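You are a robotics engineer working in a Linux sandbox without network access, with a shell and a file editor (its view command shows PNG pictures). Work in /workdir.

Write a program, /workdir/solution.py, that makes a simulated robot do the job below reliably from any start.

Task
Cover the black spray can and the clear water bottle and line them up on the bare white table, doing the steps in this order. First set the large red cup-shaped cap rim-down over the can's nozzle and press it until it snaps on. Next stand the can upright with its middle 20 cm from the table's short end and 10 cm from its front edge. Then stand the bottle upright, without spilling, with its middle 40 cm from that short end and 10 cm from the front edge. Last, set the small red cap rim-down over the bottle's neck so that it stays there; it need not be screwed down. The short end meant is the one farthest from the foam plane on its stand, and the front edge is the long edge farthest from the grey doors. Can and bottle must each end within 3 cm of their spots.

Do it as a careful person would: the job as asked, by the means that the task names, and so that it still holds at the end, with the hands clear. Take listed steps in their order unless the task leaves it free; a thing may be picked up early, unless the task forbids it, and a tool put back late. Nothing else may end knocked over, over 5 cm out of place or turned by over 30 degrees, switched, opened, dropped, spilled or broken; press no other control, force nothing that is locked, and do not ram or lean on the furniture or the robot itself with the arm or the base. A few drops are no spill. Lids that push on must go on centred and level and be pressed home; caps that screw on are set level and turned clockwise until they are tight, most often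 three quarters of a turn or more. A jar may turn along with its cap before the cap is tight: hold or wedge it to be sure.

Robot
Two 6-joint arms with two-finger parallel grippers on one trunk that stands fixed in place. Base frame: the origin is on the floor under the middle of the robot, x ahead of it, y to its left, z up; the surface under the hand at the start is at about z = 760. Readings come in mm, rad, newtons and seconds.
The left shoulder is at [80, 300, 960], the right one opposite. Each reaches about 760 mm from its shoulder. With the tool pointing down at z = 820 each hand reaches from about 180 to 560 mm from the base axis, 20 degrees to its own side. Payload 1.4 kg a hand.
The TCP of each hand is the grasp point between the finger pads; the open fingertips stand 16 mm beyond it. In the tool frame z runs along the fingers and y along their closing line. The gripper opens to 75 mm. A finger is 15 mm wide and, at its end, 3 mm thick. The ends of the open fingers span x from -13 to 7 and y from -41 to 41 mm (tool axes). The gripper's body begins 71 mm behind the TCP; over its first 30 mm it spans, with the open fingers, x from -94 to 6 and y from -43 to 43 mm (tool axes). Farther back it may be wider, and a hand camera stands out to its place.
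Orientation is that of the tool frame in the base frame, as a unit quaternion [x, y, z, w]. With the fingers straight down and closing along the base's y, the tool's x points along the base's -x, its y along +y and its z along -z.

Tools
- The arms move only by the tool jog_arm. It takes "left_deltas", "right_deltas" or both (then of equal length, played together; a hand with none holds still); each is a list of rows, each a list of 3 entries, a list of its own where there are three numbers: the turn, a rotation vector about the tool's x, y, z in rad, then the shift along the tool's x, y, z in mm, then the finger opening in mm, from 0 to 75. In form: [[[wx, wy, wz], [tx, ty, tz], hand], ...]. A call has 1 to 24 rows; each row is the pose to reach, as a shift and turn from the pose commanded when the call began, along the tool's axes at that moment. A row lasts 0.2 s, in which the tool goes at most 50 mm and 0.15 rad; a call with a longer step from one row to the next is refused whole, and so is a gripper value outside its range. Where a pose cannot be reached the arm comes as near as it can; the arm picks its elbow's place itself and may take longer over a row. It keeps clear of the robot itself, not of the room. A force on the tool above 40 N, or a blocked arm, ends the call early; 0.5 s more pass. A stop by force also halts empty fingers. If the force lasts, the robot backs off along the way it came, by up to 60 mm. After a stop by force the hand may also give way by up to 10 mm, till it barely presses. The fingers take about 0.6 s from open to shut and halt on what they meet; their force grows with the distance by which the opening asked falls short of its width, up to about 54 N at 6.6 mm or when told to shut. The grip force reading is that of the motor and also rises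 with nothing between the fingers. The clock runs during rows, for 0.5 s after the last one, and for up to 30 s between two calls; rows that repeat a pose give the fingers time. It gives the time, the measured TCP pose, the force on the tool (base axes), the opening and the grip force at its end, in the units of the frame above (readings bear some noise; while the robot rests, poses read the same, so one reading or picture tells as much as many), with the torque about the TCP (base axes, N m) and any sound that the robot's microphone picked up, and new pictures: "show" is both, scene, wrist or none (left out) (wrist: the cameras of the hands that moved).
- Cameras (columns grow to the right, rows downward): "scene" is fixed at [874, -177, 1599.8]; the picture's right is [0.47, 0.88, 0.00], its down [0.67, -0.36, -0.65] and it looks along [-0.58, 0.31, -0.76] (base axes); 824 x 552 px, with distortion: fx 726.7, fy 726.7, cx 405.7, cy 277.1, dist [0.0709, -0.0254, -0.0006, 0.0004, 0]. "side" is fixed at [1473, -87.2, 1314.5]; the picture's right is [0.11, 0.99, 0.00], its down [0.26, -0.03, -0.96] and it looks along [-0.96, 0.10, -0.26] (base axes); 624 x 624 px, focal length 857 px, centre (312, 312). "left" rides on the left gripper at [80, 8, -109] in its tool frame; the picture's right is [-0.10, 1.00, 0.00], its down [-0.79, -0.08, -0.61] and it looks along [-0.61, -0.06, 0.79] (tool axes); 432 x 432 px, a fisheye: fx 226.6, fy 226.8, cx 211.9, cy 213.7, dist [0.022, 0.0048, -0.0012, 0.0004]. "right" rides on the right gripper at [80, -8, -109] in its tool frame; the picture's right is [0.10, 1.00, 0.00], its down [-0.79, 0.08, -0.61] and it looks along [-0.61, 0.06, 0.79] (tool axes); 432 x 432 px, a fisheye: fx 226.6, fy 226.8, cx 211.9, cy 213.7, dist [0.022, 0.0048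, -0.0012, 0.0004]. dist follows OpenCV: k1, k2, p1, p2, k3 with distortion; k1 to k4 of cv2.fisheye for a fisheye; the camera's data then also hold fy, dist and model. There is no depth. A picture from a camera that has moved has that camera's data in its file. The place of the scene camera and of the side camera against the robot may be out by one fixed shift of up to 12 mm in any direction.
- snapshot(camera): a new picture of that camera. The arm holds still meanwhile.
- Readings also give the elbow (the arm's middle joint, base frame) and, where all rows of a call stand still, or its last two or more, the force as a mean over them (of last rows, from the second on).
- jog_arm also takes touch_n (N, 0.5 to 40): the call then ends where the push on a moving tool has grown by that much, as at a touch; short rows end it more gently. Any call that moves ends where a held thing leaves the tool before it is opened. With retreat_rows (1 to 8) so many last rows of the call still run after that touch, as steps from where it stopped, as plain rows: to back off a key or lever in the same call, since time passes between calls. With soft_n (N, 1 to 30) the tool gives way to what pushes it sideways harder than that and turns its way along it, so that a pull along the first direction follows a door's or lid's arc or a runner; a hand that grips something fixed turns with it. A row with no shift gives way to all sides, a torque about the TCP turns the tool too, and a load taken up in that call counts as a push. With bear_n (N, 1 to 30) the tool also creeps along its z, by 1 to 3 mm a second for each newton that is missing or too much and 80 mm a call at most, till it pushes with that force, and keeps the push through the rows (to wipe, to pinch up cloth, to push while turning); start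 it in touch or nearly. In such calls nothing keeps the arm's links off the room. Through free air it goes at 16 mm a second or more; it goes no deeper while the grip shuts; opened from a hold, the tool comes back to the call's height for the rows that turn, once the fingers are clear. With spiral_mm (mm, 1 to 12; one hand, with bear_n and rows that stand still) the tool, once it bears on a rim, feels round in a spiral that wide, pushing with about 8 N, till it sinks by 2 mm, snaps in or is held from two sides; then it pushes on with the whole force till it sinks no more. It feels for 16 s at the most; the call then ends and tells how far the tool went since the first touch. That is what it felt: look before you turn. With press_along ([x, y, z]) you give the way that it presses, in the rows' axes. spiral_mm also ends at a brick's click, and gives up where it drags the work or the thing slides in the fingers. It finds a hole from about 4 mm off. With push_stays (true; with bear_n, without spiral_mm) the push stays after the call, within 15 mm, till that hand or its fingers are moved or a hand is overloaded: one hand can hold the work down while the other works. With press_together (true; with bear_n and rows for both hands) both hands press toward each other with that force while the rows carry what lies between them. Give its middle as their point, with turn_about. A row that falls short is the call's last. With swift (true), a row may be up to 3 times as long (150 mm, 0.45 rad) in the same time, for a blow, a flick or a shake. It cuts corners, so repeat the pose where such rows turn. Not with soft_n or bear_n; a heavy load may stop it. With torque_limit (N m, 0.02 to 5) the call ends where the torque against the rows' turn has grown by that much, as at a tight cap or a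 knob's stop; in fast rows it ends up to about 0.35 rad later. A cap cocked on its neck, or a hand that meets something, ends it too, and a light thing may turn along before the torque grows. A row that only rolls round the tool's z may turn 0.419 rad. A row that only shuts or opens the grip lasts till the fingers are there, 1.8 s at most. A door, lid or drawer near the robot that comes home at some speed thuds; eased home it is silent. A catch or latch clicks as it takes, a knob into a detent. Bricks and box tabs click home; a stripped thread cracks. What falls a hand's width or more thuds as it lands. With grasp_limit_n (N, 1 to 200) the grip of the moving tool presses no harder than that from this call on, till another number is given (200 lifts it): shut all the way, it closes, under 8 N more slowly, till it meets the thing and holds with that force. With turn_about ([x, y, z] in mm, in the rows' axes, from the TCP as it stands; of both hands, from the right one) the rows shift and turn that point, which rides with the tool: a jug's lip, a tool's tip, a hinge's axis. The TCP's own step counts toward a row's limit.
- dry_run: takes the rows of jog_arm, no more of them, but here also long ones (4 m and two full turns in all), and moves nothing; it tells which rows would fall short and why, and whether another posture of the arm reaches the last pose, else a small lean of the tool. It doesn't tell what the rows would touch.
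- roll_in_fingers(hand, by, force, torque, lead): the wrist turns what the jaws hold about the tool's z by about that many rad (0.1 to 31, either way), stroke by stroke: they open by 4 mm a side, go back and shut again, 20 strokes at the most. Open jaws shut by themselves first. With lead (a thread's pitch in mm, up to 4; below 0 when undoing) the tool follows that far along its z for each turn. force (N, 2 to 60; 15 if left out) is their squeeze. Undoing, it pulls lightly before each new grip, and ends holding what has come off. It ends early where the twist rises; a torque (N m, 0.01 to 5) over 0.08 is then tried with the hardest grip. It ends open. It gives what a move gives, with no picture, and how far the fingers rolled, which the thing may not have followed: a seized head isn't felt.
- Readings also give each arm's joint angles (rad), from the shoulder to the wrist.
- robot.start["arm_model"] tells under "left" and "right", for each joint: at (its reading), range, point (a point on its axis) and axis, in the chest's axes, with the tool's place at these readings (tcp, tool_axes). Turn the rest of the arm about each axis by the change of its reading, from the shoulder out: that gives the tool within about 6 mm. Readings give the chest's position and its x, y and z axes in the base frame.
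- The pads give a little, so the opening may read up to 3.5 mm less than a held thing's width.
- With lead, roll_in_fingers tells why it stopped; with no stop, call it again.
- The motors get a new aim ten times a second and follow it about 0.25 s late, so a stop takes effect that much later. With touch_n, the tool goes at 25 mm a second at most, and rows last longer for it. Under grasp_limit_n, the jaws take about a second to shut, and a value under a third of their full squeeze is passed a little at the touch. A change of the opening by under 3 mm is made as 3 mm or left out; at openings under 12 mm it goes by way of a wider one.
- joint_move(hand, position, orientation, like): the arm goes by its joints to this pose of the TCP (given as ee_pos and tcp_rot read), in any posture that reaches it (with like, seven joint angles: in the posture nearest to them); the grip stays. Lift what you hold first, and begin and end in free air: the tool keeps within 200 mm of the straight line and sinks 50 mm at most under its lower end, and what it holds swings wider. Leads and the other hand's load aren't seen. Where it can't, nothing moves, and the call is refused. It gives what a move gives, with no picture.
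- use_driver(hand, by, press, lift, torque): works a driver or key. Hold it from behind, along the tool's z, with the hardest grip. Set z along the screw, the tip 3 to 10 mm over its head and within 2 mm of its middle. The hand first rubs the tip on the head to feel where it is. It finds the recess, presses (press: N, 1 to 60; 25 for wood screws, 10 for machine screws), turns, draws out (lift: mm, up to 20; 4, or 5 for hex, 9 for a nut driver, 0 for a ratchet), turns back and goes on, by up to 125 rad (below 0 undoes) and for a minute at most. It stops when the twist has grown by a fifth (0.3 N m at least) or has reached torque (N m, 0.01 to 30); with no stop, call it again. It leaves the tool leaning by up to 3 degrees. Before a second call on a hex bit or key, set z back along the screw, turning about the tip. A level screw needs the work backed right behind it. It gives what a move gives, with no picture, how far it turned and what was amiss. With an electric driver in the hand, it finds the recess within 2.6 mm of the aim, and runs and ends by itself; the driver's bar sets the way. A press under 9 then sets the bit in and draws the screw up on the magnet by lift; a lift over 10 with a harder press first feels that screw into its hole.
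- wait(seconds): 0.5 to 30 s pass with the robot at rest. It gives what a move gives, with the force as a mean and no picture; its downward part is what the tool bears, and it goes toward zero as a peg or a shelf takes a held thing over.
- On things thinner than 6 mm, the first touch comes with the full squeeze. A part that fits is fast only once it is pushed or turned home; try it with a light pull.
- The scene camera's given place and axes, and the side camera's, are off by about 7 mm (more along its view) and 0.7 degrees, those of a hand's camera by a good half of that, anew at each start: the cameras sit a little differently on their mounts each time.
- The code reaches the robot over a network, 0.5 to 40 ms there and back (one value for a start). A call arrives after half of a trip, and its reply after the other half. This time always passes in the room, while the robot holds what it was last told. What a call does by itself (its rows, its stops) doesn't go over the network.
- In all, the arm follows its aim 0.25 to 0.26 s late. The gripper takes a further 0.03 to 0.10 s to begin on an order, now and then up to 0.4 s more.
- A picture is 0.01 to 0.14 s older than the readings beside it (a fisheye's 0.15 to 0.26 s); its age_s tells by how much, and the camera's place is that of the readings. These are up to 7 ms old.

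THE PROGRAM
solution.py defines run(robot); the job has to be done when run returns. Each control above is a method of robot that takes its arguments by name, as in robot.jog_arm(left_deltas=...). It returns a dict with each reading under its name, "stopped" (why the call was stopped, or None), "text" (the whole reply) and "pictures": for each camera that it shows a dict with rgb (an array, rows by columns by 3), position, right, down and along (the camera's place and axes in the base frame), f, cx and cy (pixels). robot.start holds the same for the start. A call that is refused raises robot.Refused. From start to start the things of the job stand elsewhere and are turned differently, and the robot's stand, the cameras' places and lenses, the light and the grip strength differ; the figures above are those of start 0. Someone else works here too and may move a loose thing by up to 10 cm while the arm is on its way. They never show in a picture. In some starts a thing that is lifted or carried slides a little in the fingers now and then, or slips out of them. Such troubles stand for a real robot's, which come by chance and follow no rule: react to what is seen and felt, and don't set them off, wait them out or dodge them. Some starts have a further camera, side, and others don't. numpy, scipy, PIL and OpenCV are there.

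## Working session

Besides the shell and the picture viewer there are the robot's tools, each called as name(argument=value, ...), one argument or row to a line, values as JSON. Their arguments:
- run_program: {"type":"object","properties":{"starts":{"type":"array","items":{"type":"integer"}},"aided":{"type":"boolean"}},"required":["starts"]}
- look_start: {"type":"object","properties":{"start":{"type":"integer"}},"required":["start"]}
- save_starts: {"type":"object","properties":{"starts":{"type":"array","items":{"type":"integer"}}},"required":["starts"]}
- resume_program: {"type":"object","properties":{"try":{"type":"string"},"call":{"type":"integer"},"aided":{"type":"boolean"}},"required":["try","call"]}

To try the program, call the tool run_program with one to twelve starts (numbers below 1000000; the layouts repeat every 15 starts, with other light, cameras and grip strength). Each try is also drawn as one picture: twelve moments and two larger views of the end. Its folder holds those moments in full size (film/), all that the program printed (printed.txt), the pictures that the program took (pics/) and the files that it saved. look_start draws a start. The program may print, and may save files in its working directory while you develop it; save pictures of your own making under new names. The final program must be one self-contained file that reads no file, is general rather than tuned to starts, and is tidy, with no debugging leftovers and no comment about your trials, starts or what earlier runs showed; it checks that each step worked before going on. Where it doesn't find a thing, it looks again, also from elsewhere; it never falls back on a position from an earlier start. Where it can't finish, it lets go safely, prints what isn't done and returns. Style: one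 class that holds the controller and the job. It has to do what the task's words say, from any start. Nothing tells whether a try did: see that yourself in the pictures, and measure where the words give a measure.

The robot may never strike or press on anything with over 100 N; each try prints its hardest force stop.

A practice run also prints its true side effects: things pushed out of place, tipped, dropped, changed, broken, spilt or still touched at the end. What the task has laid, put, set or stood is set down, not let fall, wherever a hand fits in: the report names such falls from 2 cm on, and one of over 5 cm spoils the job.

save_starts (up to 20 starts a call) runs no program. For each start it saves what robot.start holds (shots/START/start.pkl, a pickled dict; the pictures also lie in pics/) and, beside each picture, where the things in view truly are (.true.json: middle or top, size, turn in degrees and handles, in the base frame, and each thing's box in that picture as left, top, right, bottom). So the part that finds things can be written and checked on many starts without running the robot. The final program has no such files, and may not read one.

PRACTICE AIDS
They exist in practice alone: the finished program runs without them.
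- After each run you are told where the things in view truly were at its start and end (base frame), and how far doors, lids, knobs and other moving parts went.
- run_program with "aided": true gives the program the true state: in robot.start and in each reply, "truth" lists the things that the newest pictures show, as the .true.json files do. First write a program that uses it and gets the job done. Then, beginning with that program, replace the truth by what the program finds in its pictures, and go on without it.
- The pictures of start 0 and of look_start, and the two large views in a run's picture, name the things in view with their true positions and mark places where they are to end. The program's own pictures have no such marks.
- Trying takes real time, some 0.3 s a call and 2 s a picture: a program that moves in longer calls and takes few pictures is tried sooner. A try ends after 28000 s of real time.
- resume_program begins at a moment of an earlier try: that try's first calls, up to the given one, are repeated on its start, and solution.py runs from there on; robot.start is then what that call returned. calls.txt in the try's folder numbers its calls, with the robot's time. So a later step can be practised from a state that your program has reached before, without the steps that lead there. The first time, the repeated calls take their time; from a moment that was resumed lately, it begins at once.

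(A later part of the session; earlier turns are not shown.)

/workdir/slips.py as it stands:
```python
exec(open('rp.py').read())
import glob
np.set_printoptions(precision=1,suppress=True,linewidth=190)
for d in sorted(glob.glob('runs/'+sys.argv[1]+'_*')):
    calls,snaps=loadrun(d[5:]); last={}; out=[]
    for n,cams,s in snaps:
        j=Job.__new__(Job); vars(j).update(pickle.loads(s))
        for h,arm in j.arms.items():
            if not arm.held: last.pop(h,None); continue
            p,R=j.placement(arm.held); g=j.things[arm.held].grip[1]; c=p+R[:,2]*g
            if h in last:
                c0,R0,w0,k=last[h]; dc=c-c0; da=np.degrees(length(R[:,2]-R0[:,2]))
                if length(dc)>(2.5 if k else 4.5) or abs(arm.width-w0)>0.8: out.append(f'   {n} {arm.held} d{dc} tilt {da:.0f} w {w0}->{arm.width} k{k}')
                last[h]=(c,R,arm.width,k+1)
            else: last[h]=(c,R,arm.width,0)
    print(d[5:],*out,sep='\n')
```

run_program(
  starts=[10010,5005,100,101,102,103,104,105,106,107,108,109],
)

```text
start 10010: the program ran to its end; ended at 297 s after 265 calls; force stops 0; side effects: none; picture: runs/018_start10010/film.png
truly, at the start (base frame, mm): spray can middle [670.0, 121.0, 849.0], turned -137.0 degrees; work table top [825.0, -513.0, 760.0], turned -90.0 degrees; water bottle middle [693.0, 5.0, 881.0], turned 93.0 degrees; lid middle [549.0, -140.0, 771.0], turned -90.0 degrees; lid middle [589.0, 250.0, 786.0], turned -90.0 degrees; tablet leg middle [636.0, -489.0, 806.0], turned to -0.1 degrees (shut -45.0, open 0.0); tablet middle [636.0, -528.0, 826.0], turned 0.0 degrees; glue spreader middle [689.0, -150.0, 762.0], turned -94.0 degrees; field charger mode switch middle [669.0, -641.0, 793.0], slid to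 11.0 (shut 0.0, open 11.0)
truly, at the end (base frame, mm): spray can middle [361.0, 201.0, 849.0], turned -169.0 degrees; work table top [825.0, -513.0, 760.0], turned -90.0 degrees; water bottle middle [356.0, -3.0, 881.0], turned 100.0 degrees; lid middle [356.0, -3.0, 998.0], turned -59.0 degrees; lid middle [361.0, 201.0, 933.0], turned -100.0 degrees
truly, parts that move: tablet leg turns from -45 (shut) to 0 (open) degrees: -0.1 at the start, -0.1 to -0.1 on the way, -0.1 at the end; field charger mode switch slides from 0 (shut) to 11 (open) mm: 11 at the start, 11 to 11 on the way, 11 at the end
Starting this step again: left arm: stopped in row 5 (left hand): the held thing left the tool; the commanded pose is now the measured one
Done.

start 5005: the program ran to its end; ended at 319 s after 289 calls; force stops 0; side effects: none; picture: runs/018_start5005/film.png
truly, at the start (base frame, mm): spray can middle [662.0, 57.0, 849.0], turned 104.0 degrees; work table top [875.0, -613.0, 760.0], turned -90.0 degrees; water bottle middle [637.0, -40.0, 881.0], turned -91.0 degrees; lid middle [633.0, -240.0, 771.0], turned -90.0 degrees; lid middle [673.0, 150.0, 786.0], turned -90.0 degrees; glue spreader middle [773.0, -250.0, 762.0], turned -94.0 degrees; tablet leg middle [686.0, -589.0, 806.0], turned to -0.1 degrees (shut -45.0, open 0.0); tablet middle [686.0, -628.0, 826.0], turned 0.0 degrees
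truly, at the end (base frame, mm): spray can middle [409.0, 100.0, 849.0], turned 111.0 degrees; work table top [875.0, -613.0, 760.0], turned -90.0 degrees; water bottle middle [408.0, -99.0, 881.0], turned -85.0 degrees; lid middle [408.0, -99.0, 998.0], turned -66.0 degrees; lid middle [409.0, 100.0, 933.0], turned -121.0 degrees
truly, parts that move: tablet leg turns from -45 (shut) to 0 (open) degrees: -0.1 at the start, -0.1 to -0.1 on the way, -0.1 at the end
Starting this step again: right arm: stopped in row 9 (right hand): the held thing left the tool; the commanded pose is now the measured one
Done.

start 100: the program ran to its end; ended at 269 s after 244 calls; force stops 0; side effects: none; picture: runs/018_start100/film.png
truly, at the start (base frame, mm): spray can middle [662.0, 57.0, 849.0], turned 104.0 degrees; work table top [875.0, -613.0, 760.0], turned -90.0 degrees; water bottle middle [637.0, -40.0, 881.0], turned -91.0 degrees; lid middle [633.0, -240.0, 771.0], turned -90.0 degrees; lid middle [673.0, 150.0, 786.0], turned -90.0 degrees; glue spreader middle [773.0, -250.0, 762.0], turned -94.0 degrees; tablet leg middle [686.0, -589.0, 806.0], turned to -0.1 degrees (shut -45.0, open 0.0); tablet middle [686.0, -628.0, 826.0], turned 0.0 degrees
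truly, at the end (base frame, mm): spray can middle [408.0, 103.0, 849.0], turned 127.0 degrees; work table top [875.0, -613.0, 760.0], turned -90.0 degrees; water bottle middle [408.0, -101.0, 881.0], turned -86.0 degrees; lid middle [408.0, -101.0, 998.0], turned -67.0 degrees; lid middle [408.0, 103.0, 933.0], turned -136.0 degrees
truly, parts that move: tablet leg turns from -45 (shut) to 0 (open) degrees: -0.1 at the start, -0.1 to -0.1 on the way, -0.1 at the end
Done.

start 101: the program ran to its end; ended at 266 s after 241 calls; force stops 0; side effects: none; picture: runs/018_start101/film.png
truly, at the start (base frame, mm): spray can middle [373.0, 253.0, 849.0], turned -96.0 degrees; work table top [825.0, -563.0, 760.0], turned -90.0 degrees; water bottle middle [493.0, 75.0, 881.0], turned 165.0 degrees; lid middle [420.0, -80.0, 771.0], turned -90.0 degrees; lid middle [460.0, 310.0, 786.0], turned -90.0 degrees; glue spreader middle [560.0, -90.0, 762.0], turned -94.0 degrees; tablet leg middle [636.0, -539.0, 806.0], turned to -0.1 degrees (shut -45.0, open 0.0); tablet middle [636.0, -578.0, 826.0], turned 0.0 degrees
truly, at the end (base frame, mm): spray can middle [363.0, 153.0, 849.0], turned -98.0 degrees; work table top [825.0, -563.0, 760.0], turned -90.0 degrees; water bottle middle [360.0, -52.0, 881.0], turned 168.0 degrees; lid middle [360.0, -52.0, 998.0], turned -86.0 degrees; lid middle [363.0, 153.0, 933.0], turned -118.0 degrees; glue spreader middle [560.0, -90.0, 762.0], turned -94.0 degrees
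truly, parts that move: tablet leg turns from -45 (shut) to 0 (open) degrees: -0.1 at the start, -0.1 to -0.1 on the way, -0.1 at the end; tablet wake button slides from 0 (shut) to 2 (open) mm: -0 at the start, -0 to -0 on the way, -0 at the end
Done.

start 102: the program ran to its end; ended at 214 s after 194 calls; force stops 0; side effects: none; picture: runs/018_start102/film.png
truly, at the start (base frame, mm): spray can middle [365.0, 189.0, 849.0], turned 115.0 degrees; work table top [825.0, -563.0, 760.0], turned -90.0 degrees; water bottle middle [552.0, -12.0, 881.0], turned -68.0 degrees; lid middle [420.0, -137.0, 771.0], turned -90.0 degrees; lid middle [460.0, 253.0, 786.0], turned -90.0 degrees; glue spreader middle [560.0, -147.0, 762.0], turned -94.0 degrees; tablet leg middle [636.0, -539.0, 806.0], turned to -0.1 degrees (shut -45.0, open 0.0); tablet middle [636.0, -578.0, 826.0], turned 0.0 degrees
truly, at the end (base frame, mm): spray can middle [358.0, 151.0, 849.0], turned 108.0 degrees; work table top [825.0, -563.0, 760.0], turned -90.0 degrees; water bottle middle [358.0, -51.0, 881.0], turned -59.0 degrees; lid middle [358.0, -51.0, 998.0], turned -74.0 degrees; lid middle [358.0, 151.0, 933.0], turned -106.0 degrees; glue spreader middle [560.0, -147.0, 762.0], turned -94.0 degrees
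truly, parts that move: tablet leg turns from -45 (shut) to 0 (open) degrees: -0.1 at the start, -0.1 to -0.1 on the way, -0.1 at the end; tablet wake button slides from 0 (shut) to 2 (open) mm: -0 at the start, -0 to -0 on the way, -0 at the end
Done.

start 103: the program ran to its end; ended at 222 s after 193 calls; force stops 0; side effects: none; picture: runs/018_start103/film.png
truly, at the start (base frame, mm): spray can middle [450.0, -113.0, 849.0], turned -177.0 degrees; water bottle middle [596.0, -126.0, 881.0], turned -116.0 degrees; lid middle [470.0, -365.0, 771.0], turned -90.0 degrees; glue spreader middle [610.0, -375.0, 762.0], turned -94.0 degrees; lid middle [510.0, 25.0, 786.0], turned -90.0 degrees; tablet leg middle [686.0, -539.0, 806.0], turned to -0.1 degrees (shut -45.0, open 0.0); tablet middle [686.0, -578.0, 826.0], turned 0.0 degrees
truly, at the end (base frame, mm): spray can middle [411.0, 152.0, 849.0], turned -153.0 degrees; work table top [875.0, -563.0, 760.0], turned -90.0 degrees; water bottle middle [407.0, -52.0, 881.0], turned -98.0 degrees; lid middle [407.0, -52.0, 998.0], turned -44.0 degrees; lid middle [411.0, 152.0, 933.0], turned -61.0 degrees
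truly, parts that move: tablet leg turns from -45 (shut) to 0 (open) degrees: -0.1 at the start, -0.1 to -0.1 on the way, -0.1 at the end
Done.

start 104: the program ran to its end; ended at 209 s after 190 calls; force stops 0; side effects: none; picture: runs/018_start104/film.png
truly, at the start (base frame, mm): spray can middle [455.0, -46.0, 849.0], turned 7.0 degrees; work table top [875.0, -613.0, 760.0], turned -90.0 degrees; water bottle middle [462.0, -224.0, 881.0], turned 93.0 degrees; lid middle [382.0, -240.0, 771.0], turned -90.0 degrees; lid middle [422.0, 150.0, 786.0], turned -90.0 degrees; glue spreader middle [522.0, -250.0, 762.0], turned -94.0 degrees
truly, at the end (base frame, mm): spray can middle [407.0, 104.0, 849.0], turned 19.0 degrees; work table top [875.0, -613.0, 760.0], turned -90.0 degrees; water bottle middle [407.0, -102.0, 881.0], turned 110.0 degrees; lid middle [407.0, -102.0, 998.0], turned -85.0 degrees; lid middle [407.0, 104.0, 933.0], turned -97.0 degrees; glue spreader middle [522.0, -250.0, 762.0], turned -94.0 degrees
Done.

start 105: the program ran to its end; ended at 237 s after 214 calls; force stops 0; side effects: none; picture: runs/018_start105/film.png
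truly, at the start (base frame, mm): spray can middle [506.0, 103.0, 849.0], turned 165.0 degrees; work table top [825.0, -513.0, 760.0], turned -90.0 degrees; water bottle middle [610.0, 18.0, 881.0], turned 0.0 degrees; lid middle [420.0, -61.0, 771.0], turned -90.0 degrees; lid middle [460.0, 329.0, 786.0], turned -90.0 degrees; glue spreader middle [560.0, -71.0, 762.0], turned -94.0 degrees; tablet leg middle [636.0, -489.0, 806.0], turned to -0.1 degrees (shut -45.0, open 0.0); tablet middle [636.0, -528.0, 826.0], turned 0.0 degrees
truly, at the end (base frame, mm): spray can middle [358.0, 202.0, 849.0], turned 170.0 degrees; work table top [825.0, -513.0, 760.0], turned -90.0 degrees; water bottle middle [359.0, 0.0, 881.0], turned -18.0 degrees; lid middle [359.0, 0.0, 998.0], turned -79.0 degrees; lid middle [358.0, 202.0, 933.0], turned -114.0 degrees; glue spreader middle [560.0, -71.0, 762.0], turned -94.0 degrees
truly, parts that move: tablet leg turns from -45 (shut) to 0 (open) degrees: -0.1 at the start, -0.1 to -0.1 on the way, -0.1 at the end; tablet wake button slides from 0 (shut) to 2 (open) mm: -0 at the start, -0 to -0 on the way, -0 at the end
Done.

start 106: the program ran to its end; ended at 251 s after 226 calls; force stops 0; side effects: none; picture: runs/018_start106/film.png
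truly, at the start (base frame, mm): spray can middle [518.0, -170.0, 849.0], turned 10.0 degrees; water bottle middle [658.0, -241.0, 881.0], turned -101.0 degrees; lid middle [470.0, -368.0, 771.0], turned -90.0 degrees; glue spreader middle [610.0, -378.0, 762.0], turned -94.0 degrees; lid middle [510.0, 22.0, 786.0], turned -90.0 degrees; tablet leg middle [686.0, -539.0, 806.0], turned to -0.1 degrees (shut -45.0, open 0.0); tablet middle [686.0, -578.0, 826.0], turned 0.0 degrees
truly, at the end (base frame, mm): spray can middle [410.0, 151.0, 849.0], turned 47.0 degrees; work table top [875.0, -563.0, 760.0], turned -90.0 degrees; water bottle middle [406.0, -53.0, 881.0], turned -71.0 degrees; lid middle [407.0, -53.0, 998.0], turned -43.0 degrees; lid middle [410.0, 151.0, 933.0], turned -72.0 degrees
truly, parts that move: tablet leg turns from -45 (shut) to 0 (open) degrees: -0.1 at the start, -0.1 to -0.1 on the way, -0.1 at the end
Done.

start 107: the program ran to its end; ended at 194 s after 173 calls; force stops 0; side effects: none; picture: runs/018_start107/film.png
truly, at the start (base frame, mm): spray can middle [558.0, 204.0, 849.0], turned 106.0 degrees; work table top [925.0, -563.0, 760.0], turned -90.0 degrees; water bottle middle [405.0, -93.0, 881.0], turned -138.0 degrees; lid middle [383.0, -190.0, 771.0], turned -90.0 degrees; lid middle [423.0, 200.0, 786.0], turned -90.0 degrees; glue spreader middle [523.0, -200.0, 762.0], turned -94.0 degrees; tablet leg middle [736.0, -539.0, 806.0], turned to -0.1 degrees (shut -45.0, open 0.0); tablet middle [736.0, -578.0, 826.0], turned 0.0 degrees
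truly, at the end (base frame, mm): spray can middle [459.0, 150.0, 849.0], turned 97.0 degrees; work table top [925.0, -563.0, 760.0], turned -90.0 degrees; water bottle middle [459.0, -51.0, 881.0], turned -137.0 degrees; lid middle [459.0, -51.0, 998.0], turned -93.0 degrees; lid middle [459.0, 150.0, 933.0], turned -109.0 degrees; glue spreader middle [523.0, -200.0, 762.0], turned -94.0 degrees
truly, parts that move: tablet leg turns from -45 (shut) to 0 (open) degrees: -0.1 at the start, -0.1 to -0.1 on the way, -0.1 at the end
Done.

start 108: the program ran to its end; ended at 237 s after 208 calls; force stops 0; side effects: none; picture: runs/018_start108/film.png
truly, at the start (base frame, mm): spray can middle [556.0, 62.0, 849.0], turned 106.0 degrees; work table top [725.0, -613.0, 760.0], turned -90.0 degrees; water bottle middle [615.0, -159.0, 881.0], turned 52.0 degrees; lid middle [397.0, -240.0, 771.0], turned -90.0 degrees; lid middle [437.0, 150.0, 786.0], turned -90.0 degrees; glue spreader middle [537.0, -250.0, 762.0], turned -94.0 degrees; tablet leg middle [536.0, -589.0, 806.0], turned to -0.1 degrees (shut -45.0, open 0.0); tablet middle [536.0, -628.0, 826.0], turned 0.0 degrees
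truly, at the end (base frame, mm): spray can middle [257.0, 104.0, 849.0], turned 57.0 degrees; work table top [725.0, -613.0, 760.0], turned -90.0 degrees; water bottle middle [257.0, -99.0, 881.0], turned 99.0 degrees; lid middle [257.0, -99.0, 998.0], turned -68.0 degrees; lid middle [257.0, 104.0, 933.0], turned -112.0 degrees; glue spreader middle [537.0, -250.0, 762.0], turned -94.0 degrees
truly, parts that move: tablet leg turns from -45 (shut) to 0 (open) degrees: -0.1 at the start, -0.1 to -0.1 on the way, -0.1 at the end; tablet wake button slides from 0 (shut) to 2 (open) mm: -0 at the start, -0 to -0 on the way, -0 at the end
Done.

start 109: the program ran to its end; ended at 270 s after 233 calls; force stops 0; side effects: none; picture: runs/018_start109/film.png
truly, at the start (base frame, mm): spray can middle [650.0, 66.0, 849.0], turned -85.0 degrees; work table top [825.0, -563.0, 760.0], turned -90.0 degrees; water bottle middle [710.0, -66.0, 881.0], turned 129.0 degrees; lid middle [596.0, -190.0, 771.0], turned -90.0 degrees; lid middle [636.0, 200.0, 786.0], turned -90.0 degrees; tablet wake button middle [539.0, -584.0, 830.0], slid to -0.0 (shut 0.0, open 2.0); tablet leg middle [636.0, -539.0, 806.0], turned to -0.1 degrees (shut -45.0, open 0.0); tablet middle [636.0, -578.0, 826.0], turned 0.0 degrees; glue spreader middle [736.0, -200.0, 762.0], turned -94.0 degrees
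truly, at the end (base frame, mm): spray can middle [358.0, 152.0, 849.0], turned -104.0 degrees; work table top [825.0, -563.0, 760.0], turned -90.0 degrees; water bottle middle [354.0, -54.0, 881.0], turned 164.0 degrees; lid middle [354.0, -54.0, 998.0], turned -63.0 degrees; lid middle [358.0, 152.0, 933.0], turned -106.0 degrees
truly, parts that move: tablet wake button slides from 0 (shut) to 2 (open) mm: -0 at the start, -0 to -0 on the way, -0 at the end; tablet leg turns from -45 (shut) to 0 (open) degrees: -0.1 at the start, -0.1 to -0.1 on the way, -0.1 at the end
Done.
```

```bash
cd /workdir; cp final.py keep_018.py; python slips.py 018 | grep -v "big cap.*w 5[89].*->6[345]"; grep -E "^ *[1-9][0-9]* .*(find|STOP None)" runs/018_*/log.txt | cut -c1-150; grep -B8 -A8 "left the tool" runs/018_start10010/log.txt runs/018_start5005/log.txt | cut -d/ -f3- | cut -c1-150; grep -h "^  0 .*look" runs/018_*/log.txt | cut -c1-60 | sort | uniq -c
```

```text
018_start100
   82 big cap d[-1.3 -1.   2.2] tilt 2 w 64.2->64.2 k3
   91 big cap d[ 1.2  0.9 -2.2] tilt 2 w 64.2->64.2 k4
018_start10010
   32 can d[-2.1 -1.   1.4] tilt 1 w 65.1->65.1 k1
   37 can d[ 6.1 -0.3  5.3] tilt 0 w 65.1->65.1 k2
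   70 big cap d[ 0.  0. -0.] tilt 0 w 59.4->58.5 k0
018_start101
   204 small cap d[ 1.4 -0.2 -2.2] tilt 1 w 33.6->33.6 k1
018_start102
   28 big cap d[-0. -0.  0.] tilt 0 w 59.4->58.3 k0
   168 small cap d[ 2.  -0.2 -3.2] tilt 0 w 34.2->34.2 k1
018_start103
018_start104
018_start105
018_start106
   28 big cap d[ 2.8  2.1 -0.3] tilt 9 w 58.7->58.7 k1
018_start107
018_start108
018_start109
018_start5005
runs/018_start10010/log.txt:  8    10   find short end True [670.1 399.2 760. ]
runs/018_start10010/log.txt:105   128 HEARD/STOP None stopped in row 5 (left hand): the held thing left the tool; the commanded pose is now the measur
runs/018_start10010/log.txt:113   134   find can True [318.6 101.6 759.9]
runs/018_start10010/log.txt:166   196 HEARD/STOP None stopped in row 14 (right hand): the arm was blocked; the commanded pose is now the measured one
runs/018_start10010/log.txt:170   200 HEARD/STOP None stopped in row 12 (right hand): the arm was blocked; the commanded pose is now the measured one
runs/018_start5005/log.txt:165   192 HEARD/STOP None stopped in row 9 (right hand): the held thing left the tool; the commanded pose is now the measur
runs/018_start5005/log.txt:173   198   find bottle True [575.1 -61.2 760.1]
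log.txt- 88   108   press -11.00 off [-0.6 -0.6  2. ]
log.txt- 89   110 RELEASE big cap [325.8  95.8 908.3] felt -0.39
log.txt- 96   116   look sc+si+le+ri sma can bot
log.txt- 96   116 PICK can left [326.  96. 937. -37.   0.  30.] -> [359. 200. 938. -19.   0.  30.] cost 0.96
log.txt- 98   119   look le sma? can bot
log.txt-100   121   look le sma? can bot?
log.txt-102   123   look le sma? can bot?
log.txt-104   126 picked w 63.90 miss [0.2 0.6 0.2]
log.txt:105   128 HEARD/STOP None stopped in row 5 (left hand): the held thing left the tool; the commanded pose is now the measured one
log.txt:106   129 >> Starting this step again: left arm: stopped in row 5 (left hand): the held thing left the tool; the commanded pose is now the mea
log.txt-107   130 RELEASE can [359.6  73.  792.1] felt -0.26
log.txt-113   134   look sc+si+le+ri sma can? bot
log.txt-113   134   find can True [318.6 101.6 759.9]
log.txt-118   138   look sc+si+le+ri sma can bot
log.txt-118   138 PICK can left [317. 102. 938. -37.   0.  30.] -> [359. 200. 938. -19.   0.  30.] cost 0.96
log.txt-120   141   look le sma? can bot?
log.txt-122   142   look le sma? can bot?
log.txt-124   144   look le sma? can bot?
--
log.txt-143   161 PICK bottle right [637. -41. 995.  24.   0.  60.] -> [ 411. -100.  995.   30.    0.   60.] cost 3.54
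log.txt-145   169   look ri sma? can? bot
log.txt-153   179   settle [ 609.  -53. 1013.   24.    0.   60.] miss 2.44 load 0.00
log.txt-154   179   look ri sma? can? bot
log.txt-159   184   look ri sma? can? bot
log.txt-161   186 picked w 28.20 miss [0.5 0.8 0.1]
log.txt-162   189   settle [ 637.  -40. 1009.   24.    0.   60.] miss 1.26 load 6.80
log.txt-164   189   look ri+sc sma? can bot<z15.6 t0.4>
log.txt:165   192 HEARD/STOP None stopped in row 9 (right hand): the held thing left the tool; the commanded pose is now the measured one
log.txt:166   193 >> Starting this step again: right arm: stopped in row 9 (right hand): the held thing left the tool; the commanded pose is now the m
log.txt-167   194 RELEASE bottle [608.4 -34.9 852.4] felt 0.00
log.txt-173   198   look sc+si+le+ri sma can bot?
log.txt-173   198   find bottle True [575.1 -61.2 760.1]
log.txt-178   202   look sc+si+le+ri sma can bot
log.txt-178   202 PICK bottle right [575. -61. 995.  25.   0.  50.] -> [ 412. -100.  995.   30.    0.   50.] cost 2.78
log.txt-180   206   look ri sma? can bot
log.txt-183   209   look ri sma? can? bot
log.txt-187   213   look ri sma? can? bot
     12   0     0   look sc+ri+le+si big cap NONE small cap NONE can
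```

run_program(
  starts=[734512,218903,556781,901234,47710,362858,689120,125477,843369,470095,592646,315002],
)

```text
start 734512: the program ran to its end; ended at 222 s after 201 calls; force stops 0; side effects: none; picture: runs/019_start734512/film.png
truly, at the start (base frame, mm): spray can middle [630.0, 148.0, 849.0], turned -40.0 degrees; work table top [825.0, -613.0, 760.0], turned -90.0 degrees; water bottle middle [439.0, -111.0, 881.0], turned -79.0 degrees; lid middle [420.0, -202.0, 771.0], turned -90.0 degrees; lid middle [460.0, 188.0, 786.0], turned -90.0 degrees; glue spreader middle [560.0, -212.0, 762.0], turned -94.0 degrees; tablet leg middle [636.0, -589.0, 806.0], turned to -0.1 degrees (shut -45.0, open 0.0); tablet middle [636.0, -628.0, 826.0], turned 0.0 degrees
truly, at the end (base frame, mm): spray can middle [359.0, 103.0, 849.0], turned -74.0 degrees; work table top [825.0, -613.0, 760.0], turned -90.0 degrees; water bottle middle [362.0, -100.0, 881.0], turned -72.0 degrees; lid middle [362.0, -100.0, 998.0], turned -87.0 degrees; lid middle [359.0, 103.0, 933.0], turned -108.0 degrees; glue spreader middle [560.0, -212.0, 762.0], turned -94.0 degrees
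truly, parts that move: tablet leg turns from -45 (shut) to 0 (open) degrees: -0.1 at the start, -0.1 to -0.1 on the way, -0.1 at the end
Done.

start 218903: the program ran to its end; ended at 316 s after 288 calls; force stops 0; side effects: none; picture: runs/019_start218903/film.png
truly, at the start (base frame, mm): spray can middle [661.0, 142.0, 849.0], turned 138.0 degrees; work table top [875.0, -613.0, 760.0], turned -90.0 degrees; water bottle middle [683.0, -59.0, 881.0], turned -13.0 degrees; lid middle [470.0, -183.0, 771.0], turned -90.0 degrees; lid middle [510.0, 207.0, 786.0], turned -90.0 degrees; glue spreader middle [610.0, -193.0, 762.0], turned -94.0 degrees; tablet leg middle [686.0, -589.0, 806.0], turned to -0.1 degrees (shut -45.0, open 0.0); tablet middle [686.0, -628.0, 826.0], turned 0.0 degrees
truly, at the end (base frame, mm): spray can middle [408.0, 99.0, 849.0], turned 123.0 degrees; work table top [875.0, -613.0, 760.0], turned -90.0 degrees; water bottle middle [407.0, -106.0, 881.0], turned -5.0 degrees; lid middle [407.0, -106.0, 998.0], turned -74.0 degrees; lid middle [408.0, 99.0, 933.0], turned -109.0 degrees; glue spreader middle [610.0, -193.0, 762.0], turned -94.0 degrees
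truly, parts that move: tablet leg turns from -45 (shut) to 0 (open) degrees: -0.1 at the start, -0.1 to -0.1 on the way, -0.1 at the end
Done.

start 556781: the program ran to its end; ended at 333 s after 309 calls; force stops 0; side effects: none; picture: runs/019_start556781/film.png
truly, at the start (base frame, mm): spray can middle [373.0, 253.0, 849.0], turned -96.0 degrees; work table top [825.0, -563.0, 760.0], turned -90.0 degrees; water bottle middle [493.0, 75.0, 881.0], turned 165.0 degrees; lid middle [420.0, -80.0, 771.0], turned -90.0 degrees; lid middle [460.0, 310.0, 786.0], turned -90.0 degrees; glue spreader middle [560.0, -90.0, 762.0], turned -94.0 degrees; tablet leg middle [636.0, -539.0, 806.0], turned to -0.1 degrees (shut -45.0, open 0.0); tablet middle [636.0, -578.0, 826.0], turned 0.0 degrees
truly, at the end (base frame, mm): spray can middle [360.0, 153.0, 849.0], turned -100.0 degrees; work table top [825.0, -563.0, 760.0], turned -90.0 degrees; water bottle middle [358.0, -52.0, 881.0], turned 164.0 degrees; lid middle [358.0, -52.0, 998.0], turned -82.0 degrees; lid middle [360.0, 153.0, 933.0], turned -127.0 degrees; glue spreader middle [560.0, -90.0, 762.0], turned -94.0 degrees
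truly, parts that move: tablet leg turns from -45 (shut) to 0 (open) degrees: -0.1 at the start, -0.1 to -0.1 on the way, -0.1 at the end; tablet wake button slides from 0 (shut) to 2 (open) mm: -0 at the start, -0 to -0 on the way, -0 at the end
Starting this step again: the can has slipped
Done.

start 901234: the program ran to its end; ended at 247 s after 213 calls; force stops 0; side effects: none; picture: runs/019_start901234/film.png
truly, at the start (base frame, mm): spray can middle [650.0, 66.0, 849.0], turned -85.0 degrees; work table top [825.0, -563.0, 760.0], turned -90.0 degrees; water bottle middle [710.0, -66.0, 881.0], turned 129.0 degrees; lid middle [596.0, -190.0, 771.0], turned -90.0 degrees; lid middle [636.0, 200.0, 786.0], turned -90.0 degrees; tablet wake button middle [539.0, -584.0, 830.0], slid to -0.0 (shut 0.0, open 2.0); tablet leg middle [636.0, -539.0, 806.0], turned to -0.1 degrees (shut -45.0, open 0.0); tablet middle [636.0, -578.0, 826.0], turned 0.0 degrees; glue spreader middle [736.0, -200.0, 762.0], turned -94.0 degrees
truly, at the end (base frame, mm): spray can middle [359.0, 152.0, 849.0], turned -105.0 degrees; work table top [825.0, -563.0, 760.0], turned -90.0 degrees; water bottle middle [354.0, -53.0, 881.0], turned 164.0 degrees; lid middle [354.0, -53.0, 998.0], turned -62.0 degrees; lid middle [359.0, 152.0, 933.0], turned -106.0 degrees
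truly, parts that move: tablet wake button slides from 0 (shut) to 2 (open) mm: -0 at the start, -0 to -0 on the way, -0 at the end; tablet leg turns from -45 (shut) to 0 (open) degrees: -0.1 at the start, -0.1 to -0.1 on the way, -0.1 at the end
Done.

start 47710: the program ran to its end; ended at 260 s after 224 calls; force stops 0; side effects: none; picture: runs/019_start47710/film.png
truly, at the start (base frame, mm): spray can middle [662.0, 57.0, 849.0], turned 104.0 degrees; work table top [875.0, -613.0, 760.0], turned -90.0 degrees; water bottle middle [637.0, -40.0, 881.0], turned -91.0 degrees; lid middle [633.0, -240.0, 771.0], turned -90.0 degrees; lid middle [673.0, 150.0, 786.0], turned -90.0 degrees; glue spreader middle [773.0, -250.0, 762.0], turned -94.0 degrees; tablet leg middle [686.0, -589.0, 806.0], turned to -0.1 degrees (shut -45.0, open 0.0); tablet middle [686.0, -628.0, 826.0], turned 0.0 degrees
truly, at the end (base frame, mm): spray can middle [409.0, 102.0, 849.0], turned 96.0 degrees; work table top [875.0, -613.0, 760.0], turned -90.0 degrees; water bottle middle [405.0, -100.0, 881.0], turned -85.0 degrees; lid middle [405.0, -100.0, 998.0], turned -66.0 degrees; lid middle [409.0, 102.0, 933.0], turned -121.0 degrees
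truly, parts that move: tablet leg turns from -45 (shut) to 0 (open) degrees: -0.1 at the start, -0.1 to -0.1 on the way, -0.1 at the end
Done.

start 362858: the program ran to its end; ended at 313 s after 275 calls; force stops 0; side effects: none; picture: runs/019_start362858/film.png
truly, at the start (base frame, mm): spray can middle [661.0, 142.0, 849.0], turned 138.0 degrees; work table top [875.0, -613.0, 760.0], turned -90.0 degrees; water bottle middle [683.0, -59.0, 881.0], turned -13.0 degrees; lid middle [470.0, -183.0, 771.0], turned -90.0 degrees; lid middle [510.0, 207.0, 786.0], turned -90.0 degrees; glue spreader middle [610.0, -193.0, 762.0], turned -94.0 degrees; tablet leg middle [686.0, -589.0, 806.0], turned to -0.1 degrees (shut -45.0, open 0.0); tablet middle [686.0, -628.0, 826.0], turned 0.0 degrees
truly, at the end (base frame, mm): spray can middle [409.0, 99.0, 849.0], turned 123.0 degrees; work table top [875.0, -613.0, 760.0], turned -90.0 degrees; water bottle middle [408.0, -103.0, 881.0], turned -6.0 degrees; lid middle [408.0, -103.0, 998.0], turned -75.0 degrees; lid middle [409.0, 99.0, 933.0], turned -109.0 degrees; glue spreader middle [610.0, -193.0, 762.0], turned -94.0 degrees
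truly, parts that move: tablet leg turns from -45 (shut) to 0 (open) degrees: -0.1 at the start, -0.1 to -0.1 on the way, -0.1 at the end
Done.

start 689120: the program ran to its end; ended at 293 s after 275 calls; force stops 0; side effects: none; picture: runs/019_start689120/film.png
truly, at the start (base frame, mm): spray can middle [670.0, 121.0, 849.0], turned -137.0 degrees; work table top [825.0, -513.0, 760.0], turned -90.0 degrees; water bottle middle [693.0, 5.0, 881.0], turned 93.0 degrees; lid middle [549.0, -140.0, 771.0], turned -90.0 degrees; lid middle [589.0, 250.0, 786.0], turned -90.0 degrees; tablet leg middle [636.0, -489.0, 806.0], turned to -0.1 degrees (shut -45.0, open 0.0); tablet middle [636.0, -528.0, 826.0], turned 0.0 degrees; glue spreader middle [689.0, -150.0, 762.0], turned -94.0 degrees
truly, at the end (base frame, mm): spray can middle [360.0, 201.0, 849.0], turned -166.0 degrees; work table top [825.0, -513.0, 760.0], turned -90.0 degrees; water bottle middle [356.0, -3.0, 881.0], turned 98.0 degrees; lid middle [356.0, -3.0, 998.0], turned -63.0 degrees; lid middle [360.0, 201.0, 933.0], turned -101.0 degrees
truly, parts that move: tablet leg turns from -45 (shut) to 0 (open) degrees: -0.1 at the start, -0.1 to -0.1 on the way, -0.1 at the end
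Starting this step again: the can has slipped
Starting this step again: the can has slipped
Done.

start 125477: the program ran to its end; ended at 220 s after 197 calls; force stops 0; side effects: none; picture: runs/019_start125477/film.png
truly, at the start (base frame, mm): spray can middle [558.0, 204.0, 849.0], turned 106.0 degrees; work table top [925.0, -563.0, 760.0], turned -90.0 degrees; water bottle middle [405.0, -93.0, 881.0], turned -138.0 degrees; lid middle [383.0, -190.0, 771.0], turned -90.0 degrees; lid middle [423.0, 200.0, 786.0], turned -90.0 degrees; glue spreader middle [523.0, -200.0, 762.0], turned -94.0 degrees; tablet leg middle [736.0, -539.0, 806.0], turned to -0.1 degrees (shut -45.0, open 0.0); tablet middle [736.0, -578.0, 826.0], turned 0.0 degrees
truly, at the end (base frame, mm): spray can middle [460.0, 150.0, 849.0], turned 96.0 degrees; work table top [925.0, -563.0, 760.0], turned -90.0 degrees; water bottle middle [462.0, -51.0, 881.0], turned -137.0 degrees; lid middle [462.0, -51.0, 998.0], turned -93.0 degrees; lid middle [460.0, 150.0, 933.0], turned -110.0 degrees; glue spreader middle [523.0, -200.0, 762.0], turned -94.0 degrees
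truly, parts that move: tablet leg turns from -45 (shut) to 0 (open) degrees: -0.1 at the start, -0.1 to -0.1 on the way, -0.1 at the end
Done.

start 843369: the program ran to its end; ended at 204 s after 186 calls; force stops 0; side effects: none; picture: runs/019_start843369/film.png
truly, at the start (base frame, mm): spray can middle [440.0, -88.0, 849.0], turned 2.0 degrees; work table top [825.0, -613.0, 760.0], turned -90.0 degrees; water bottle middle [572.0, -221.0, 881.0], turned -44.0 degrees; lid middle [420.0, -312.0, 771.0], turned -90.0 degrees; glue spreader middle [560.0, -322.0, 762.0], turned -94.0 degrees; lid middle [460.0, 78.0, 786.0], turned -90.0 degrees; tablet leg middle [636.0, -589.0, 806.0], turned to -0.1 degrees (shut -45.0, open 0.0); tablet middle [636.0, -628.0, 826.0], turned 0.0 degrees
truly, at the end (base frame, mm): spray can middle [361.0, 100.0, 849.0], turned 26.0 degrees; work table top [825.0, -613.0, 760.0], turned -90.0 degrees; water bottle middle [359.0, -100.0, 881.0], turned -18.0 degrees; lid middle [359.0, -100.0, 998.0], turned -54.0 degrees; lid middle [361.0, 100.0, 933.0], turned -80.0 degrees; glue spreader middle [560.0, -322.0, 762.0], turned -94.0 degrees
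truly, parts that move: tablet leg turns from -45 (shut) to 0 (open) degrees: -0.1 at the start, -0.1 to -0.1 on the way, -0.1 at the end; tablet wake button slides from 0 (shut) to 2 (open) mm: -0 at the start, -0 to -0 on the way, -0 at the end
Done.

start 470095: the program ran to its end; ended at 269 s after 236 calls; force stops 0; side effects: none; picture: runs/019_start470095/film.png
truly, at the start (base frame, mm): spray can middle [662.0, 57.0, 849.0], turned 104.0 degrees; work table top [875.0, -613.0, 760.0], turned -90.0 degrees; water bottle middle [637.0, -40.0, 881.0], turned -91.0 degrees; lid middle [633.0, -240.0, 771.0], turned -90.0 degrees; lid middle [673.0, 150.0, 786.0], turned -90.0 degrees; glue spreader middle [773.0, -250.0, 762.0], turned -94.0 degrees; tablet leg middle [686.0, -589.0, 806.0], turned to -0.1 degrees (shut -45.0, open 0.0); tablet middle [686.0, -628.0, 826.0], turned 0.0 degrees
truly, at the end (base frame, mm): spray can middle [409.0, 102.0, 849.0], turned 96.0 degrees; work table top [875.0, -613.0, 760.0], turned -90.0 degrees; water bottle middle [407.0, -100.0, 881.0], turned -85.0 degrees; lid middle [407.0, -100.0, 998.0], turned -69.0 degrees; lid middle [409.0, 102.0, 933.0], turned -121.0 degrees
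truly, parts that move: tablet leg turns from -45 (shut) to 0 (open) degrees: -0.1 at the start, -0.1 to -0.1 on the way, -0.1 at the end
Done.

start 592646: the program ran to its end; ended at 286 s after 255 calls; force stops 0; side effects: none; picture: runs/019_start592646/film.png
truly, at the start (base frame, mm): spray can middle [373.0, 253.0, 849.0], turned -96.0 degrees; work table top [825.0, -563.0, 760.0], turned -90.0 degrees; water bottle middle [493.0, 75.0, 881.0], turned 165.0 degrees; lid middle [420.0, -80.0, 771.0], turned -90.0 degrees; lid middle [460.0, 310.0, 786.0], turned -90.0 degrees; glue spreader middle [560.0, -90.0, 762.0], turned -94.0 degrees; tablet leg middle [636.0, -539.0, 806.0], turned to -0.1 degrees (shut -45.0, open 0.0); tablet middle [636.0, -578.0, 826.0], turned 0.0 degrees
truly, at the end (base frame, mm): spray can middle [359.0, 152.0, 849.0], turned -98.0 degrees; work table top [825.0, -563.0, 760.0], turned -90.0 degrees; water bottle middle [359.0, -54.0, 881.0], turned 164.0 degrees; lid middle [359.0, -54.0, 998.0], turned -82.0 degrees; lid middle [359.0, 152.0, 933.0], turned -118.0 degrees; glue spreader middle [560.0, -90.0, 762.0], turned -94.0 degrees
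truly, parts that move: tablet leg turns from -45 (shut) to 0 (open) degrees: -0.1 at the start, -0.1 to -0.1 on the way, -0.1 at the end; tablet wake button slides from 0 (shut) to 2 (open) mm: -0 at the start, -0 to -0 on the way, -0 at the end
Done.

start 315002: the program ran to its end; ended at 185 s after 168 calls; force stops 0; side effects: none; picture: runs/019_start315002/film.png
truly, at the start (base frame, mm): spray can middle [558.0, 204.0, 849.0], turned 106.0 degrees; work table top [925.0, -563.0, 760.0], turned -90.0 degrees; water bottle middle [405.0, -93.0, 881.0], turned -138.0 degrees; lid middle [383.0, -190.0, 771.0], turned -90.0 degrees; lid middle [423.0, 200.0, 786.0], turned -90.0 degrees; glue spreader middle [523.0, -200.0, 762.0], turned -94.0 degrees; tablet leg middle [736.0, -539.0, 806.0], turned to -0.1 degrees (shut -45.0, open 0.0); tablet middle [736.0, -578.0, 826.0], turned 0.0 degrees
truly, at the end (base frame, mm): spray can middle [458.0, 152.0, 849.0], turned 96.0 degrees; work table top [925.0, -563.0, 760.0], turned -90.0 degrees; water bottle middle [461.0, -50.0, 881.0], turned -136.0 degrees; lid middle [461.0, -50.0, 998.0], turned -93.0 degrees; lid middle [458.0, 152.0, 933.0], turned -110.0 degrees; glue spreader middle [523.0, -200.0, 762.0], turned -94.0 degrees
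truly, parts that move: tablet leg turns from -45 (shut) to 0 (open) degrees: -0.1 at the start, -0.1 to -0.1 on the way, -0.1 at the end
Done.
```

```bash
cd /workdir && ls && wc -l src/*.py final.py && python slips.py 019 | head -50; grep -E "^ *[1-9][0-9]* .*(find|STOP None)" runs/019_*/log.txt | head -40
```

```text
__pycache__
af.py
af3.py
af4.py
af5.py
armfit.py
armfit2.py
base.py
build.sh
cal.py
carve.py
ed.py
exp.py
exp_cal.py
final.py
fing.py
fing2.py
geo.py
keep_018.py
kin.py
lg.sh
pics
plot.py
pv.py
rp.py
runs
shapefit.py
sheet.py
shots
slips.py
solution.py
src
start0
t1.py
t2.py
t3.py
t4.py
t5.py
t6.py
t7.py
t8.pkl
t8.py
t9.py
t_plan.py
t_start.py
v
vis.py
   100 src/a_head.py
   177 src/b_geom.py
   153 src/c_vision.py
   344 src/d_estimate.py
   296 src/e_motion.py
   338 src/f_job.py
    65 src/z_dev.py
  1408 final.py
  2881 total
019_start125477
   29 big cap d[-0.6 -1.4 -3.2] tilt 9 w 59.6->64.9 k1
019_start218903
   74 big cap d[-2.3  0.6  1.3] tilt 8 w 58.8->58.8 k1
   82 big cap d[ 2.  -2.   0.7] tilt 1 w 58.8->64.2 k2
019_start315002
   28 big cap d[-0.9 -1.3 -2.3] tilt 9 w 59.8->65.3 k1
019_start362858
   77 big cap d[-0.6  0.7 -2. ] tilt 1 w 58.7->64.3 k2
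   188 bottle d[ 9.1 -2.6 -7.2] tilt 8 w 28.1->28.1 k1
   191 bottle d[-7.6 -0.4  4.6] tilt 1 w 28.1->28.1 k2
   193 bottle d[-0.4  3.2  0.3] tilt 1 w 28.1->28.1 k3
019_start470095
   46 can d[ 1.6  0.5 -3.3] tilt 2 w 64.8->64.8 k2
   98 big cap d[ 1.4  0.4 -3.5] tilt 4 w 58.3->64.2 k1
019_start47710
   79 big cap d[ 1.4  0.5 -3.8] tilt 5 w 58.6->64.2 k1
019_start556781
   62 big cap d[ 0.4 -1.4 -0.8] tilt 4 w 59.2->64.4 k1
019_start592646
   66 big cap d[-1.6 -1.6 -1.8] tilt 10 w 59.8->65.0 k1
019_start689120
   71 big cap d[-1.7 -2.  -2.1] tilt 10 w 59.0->64.2 k1
019_start734512
   68 big cap d[ 1.2 -1.1 -0.2] tilt 1 w 59.0->64.8 k1
019_start843369
   37 big cap d[-1.9  1.9 -1.1] tilt 9 w 59.6->65.1 k1
019_start901234
   77 big cap d[-1.1 -0.  -1.5] tilt 7 w 58.9->64.2 k1
runs/019_start362858/log.txt:180   215 HEARD/STOP None stopped in row 13 (right hand): the arm was blocked; the commanded pose is now the measured one
runs/019_start689120/log.txt:201   215 HEARD/STOP None stopped in row 12 (right hand): the arm was blocked; the commanded pose is now the measured one
```

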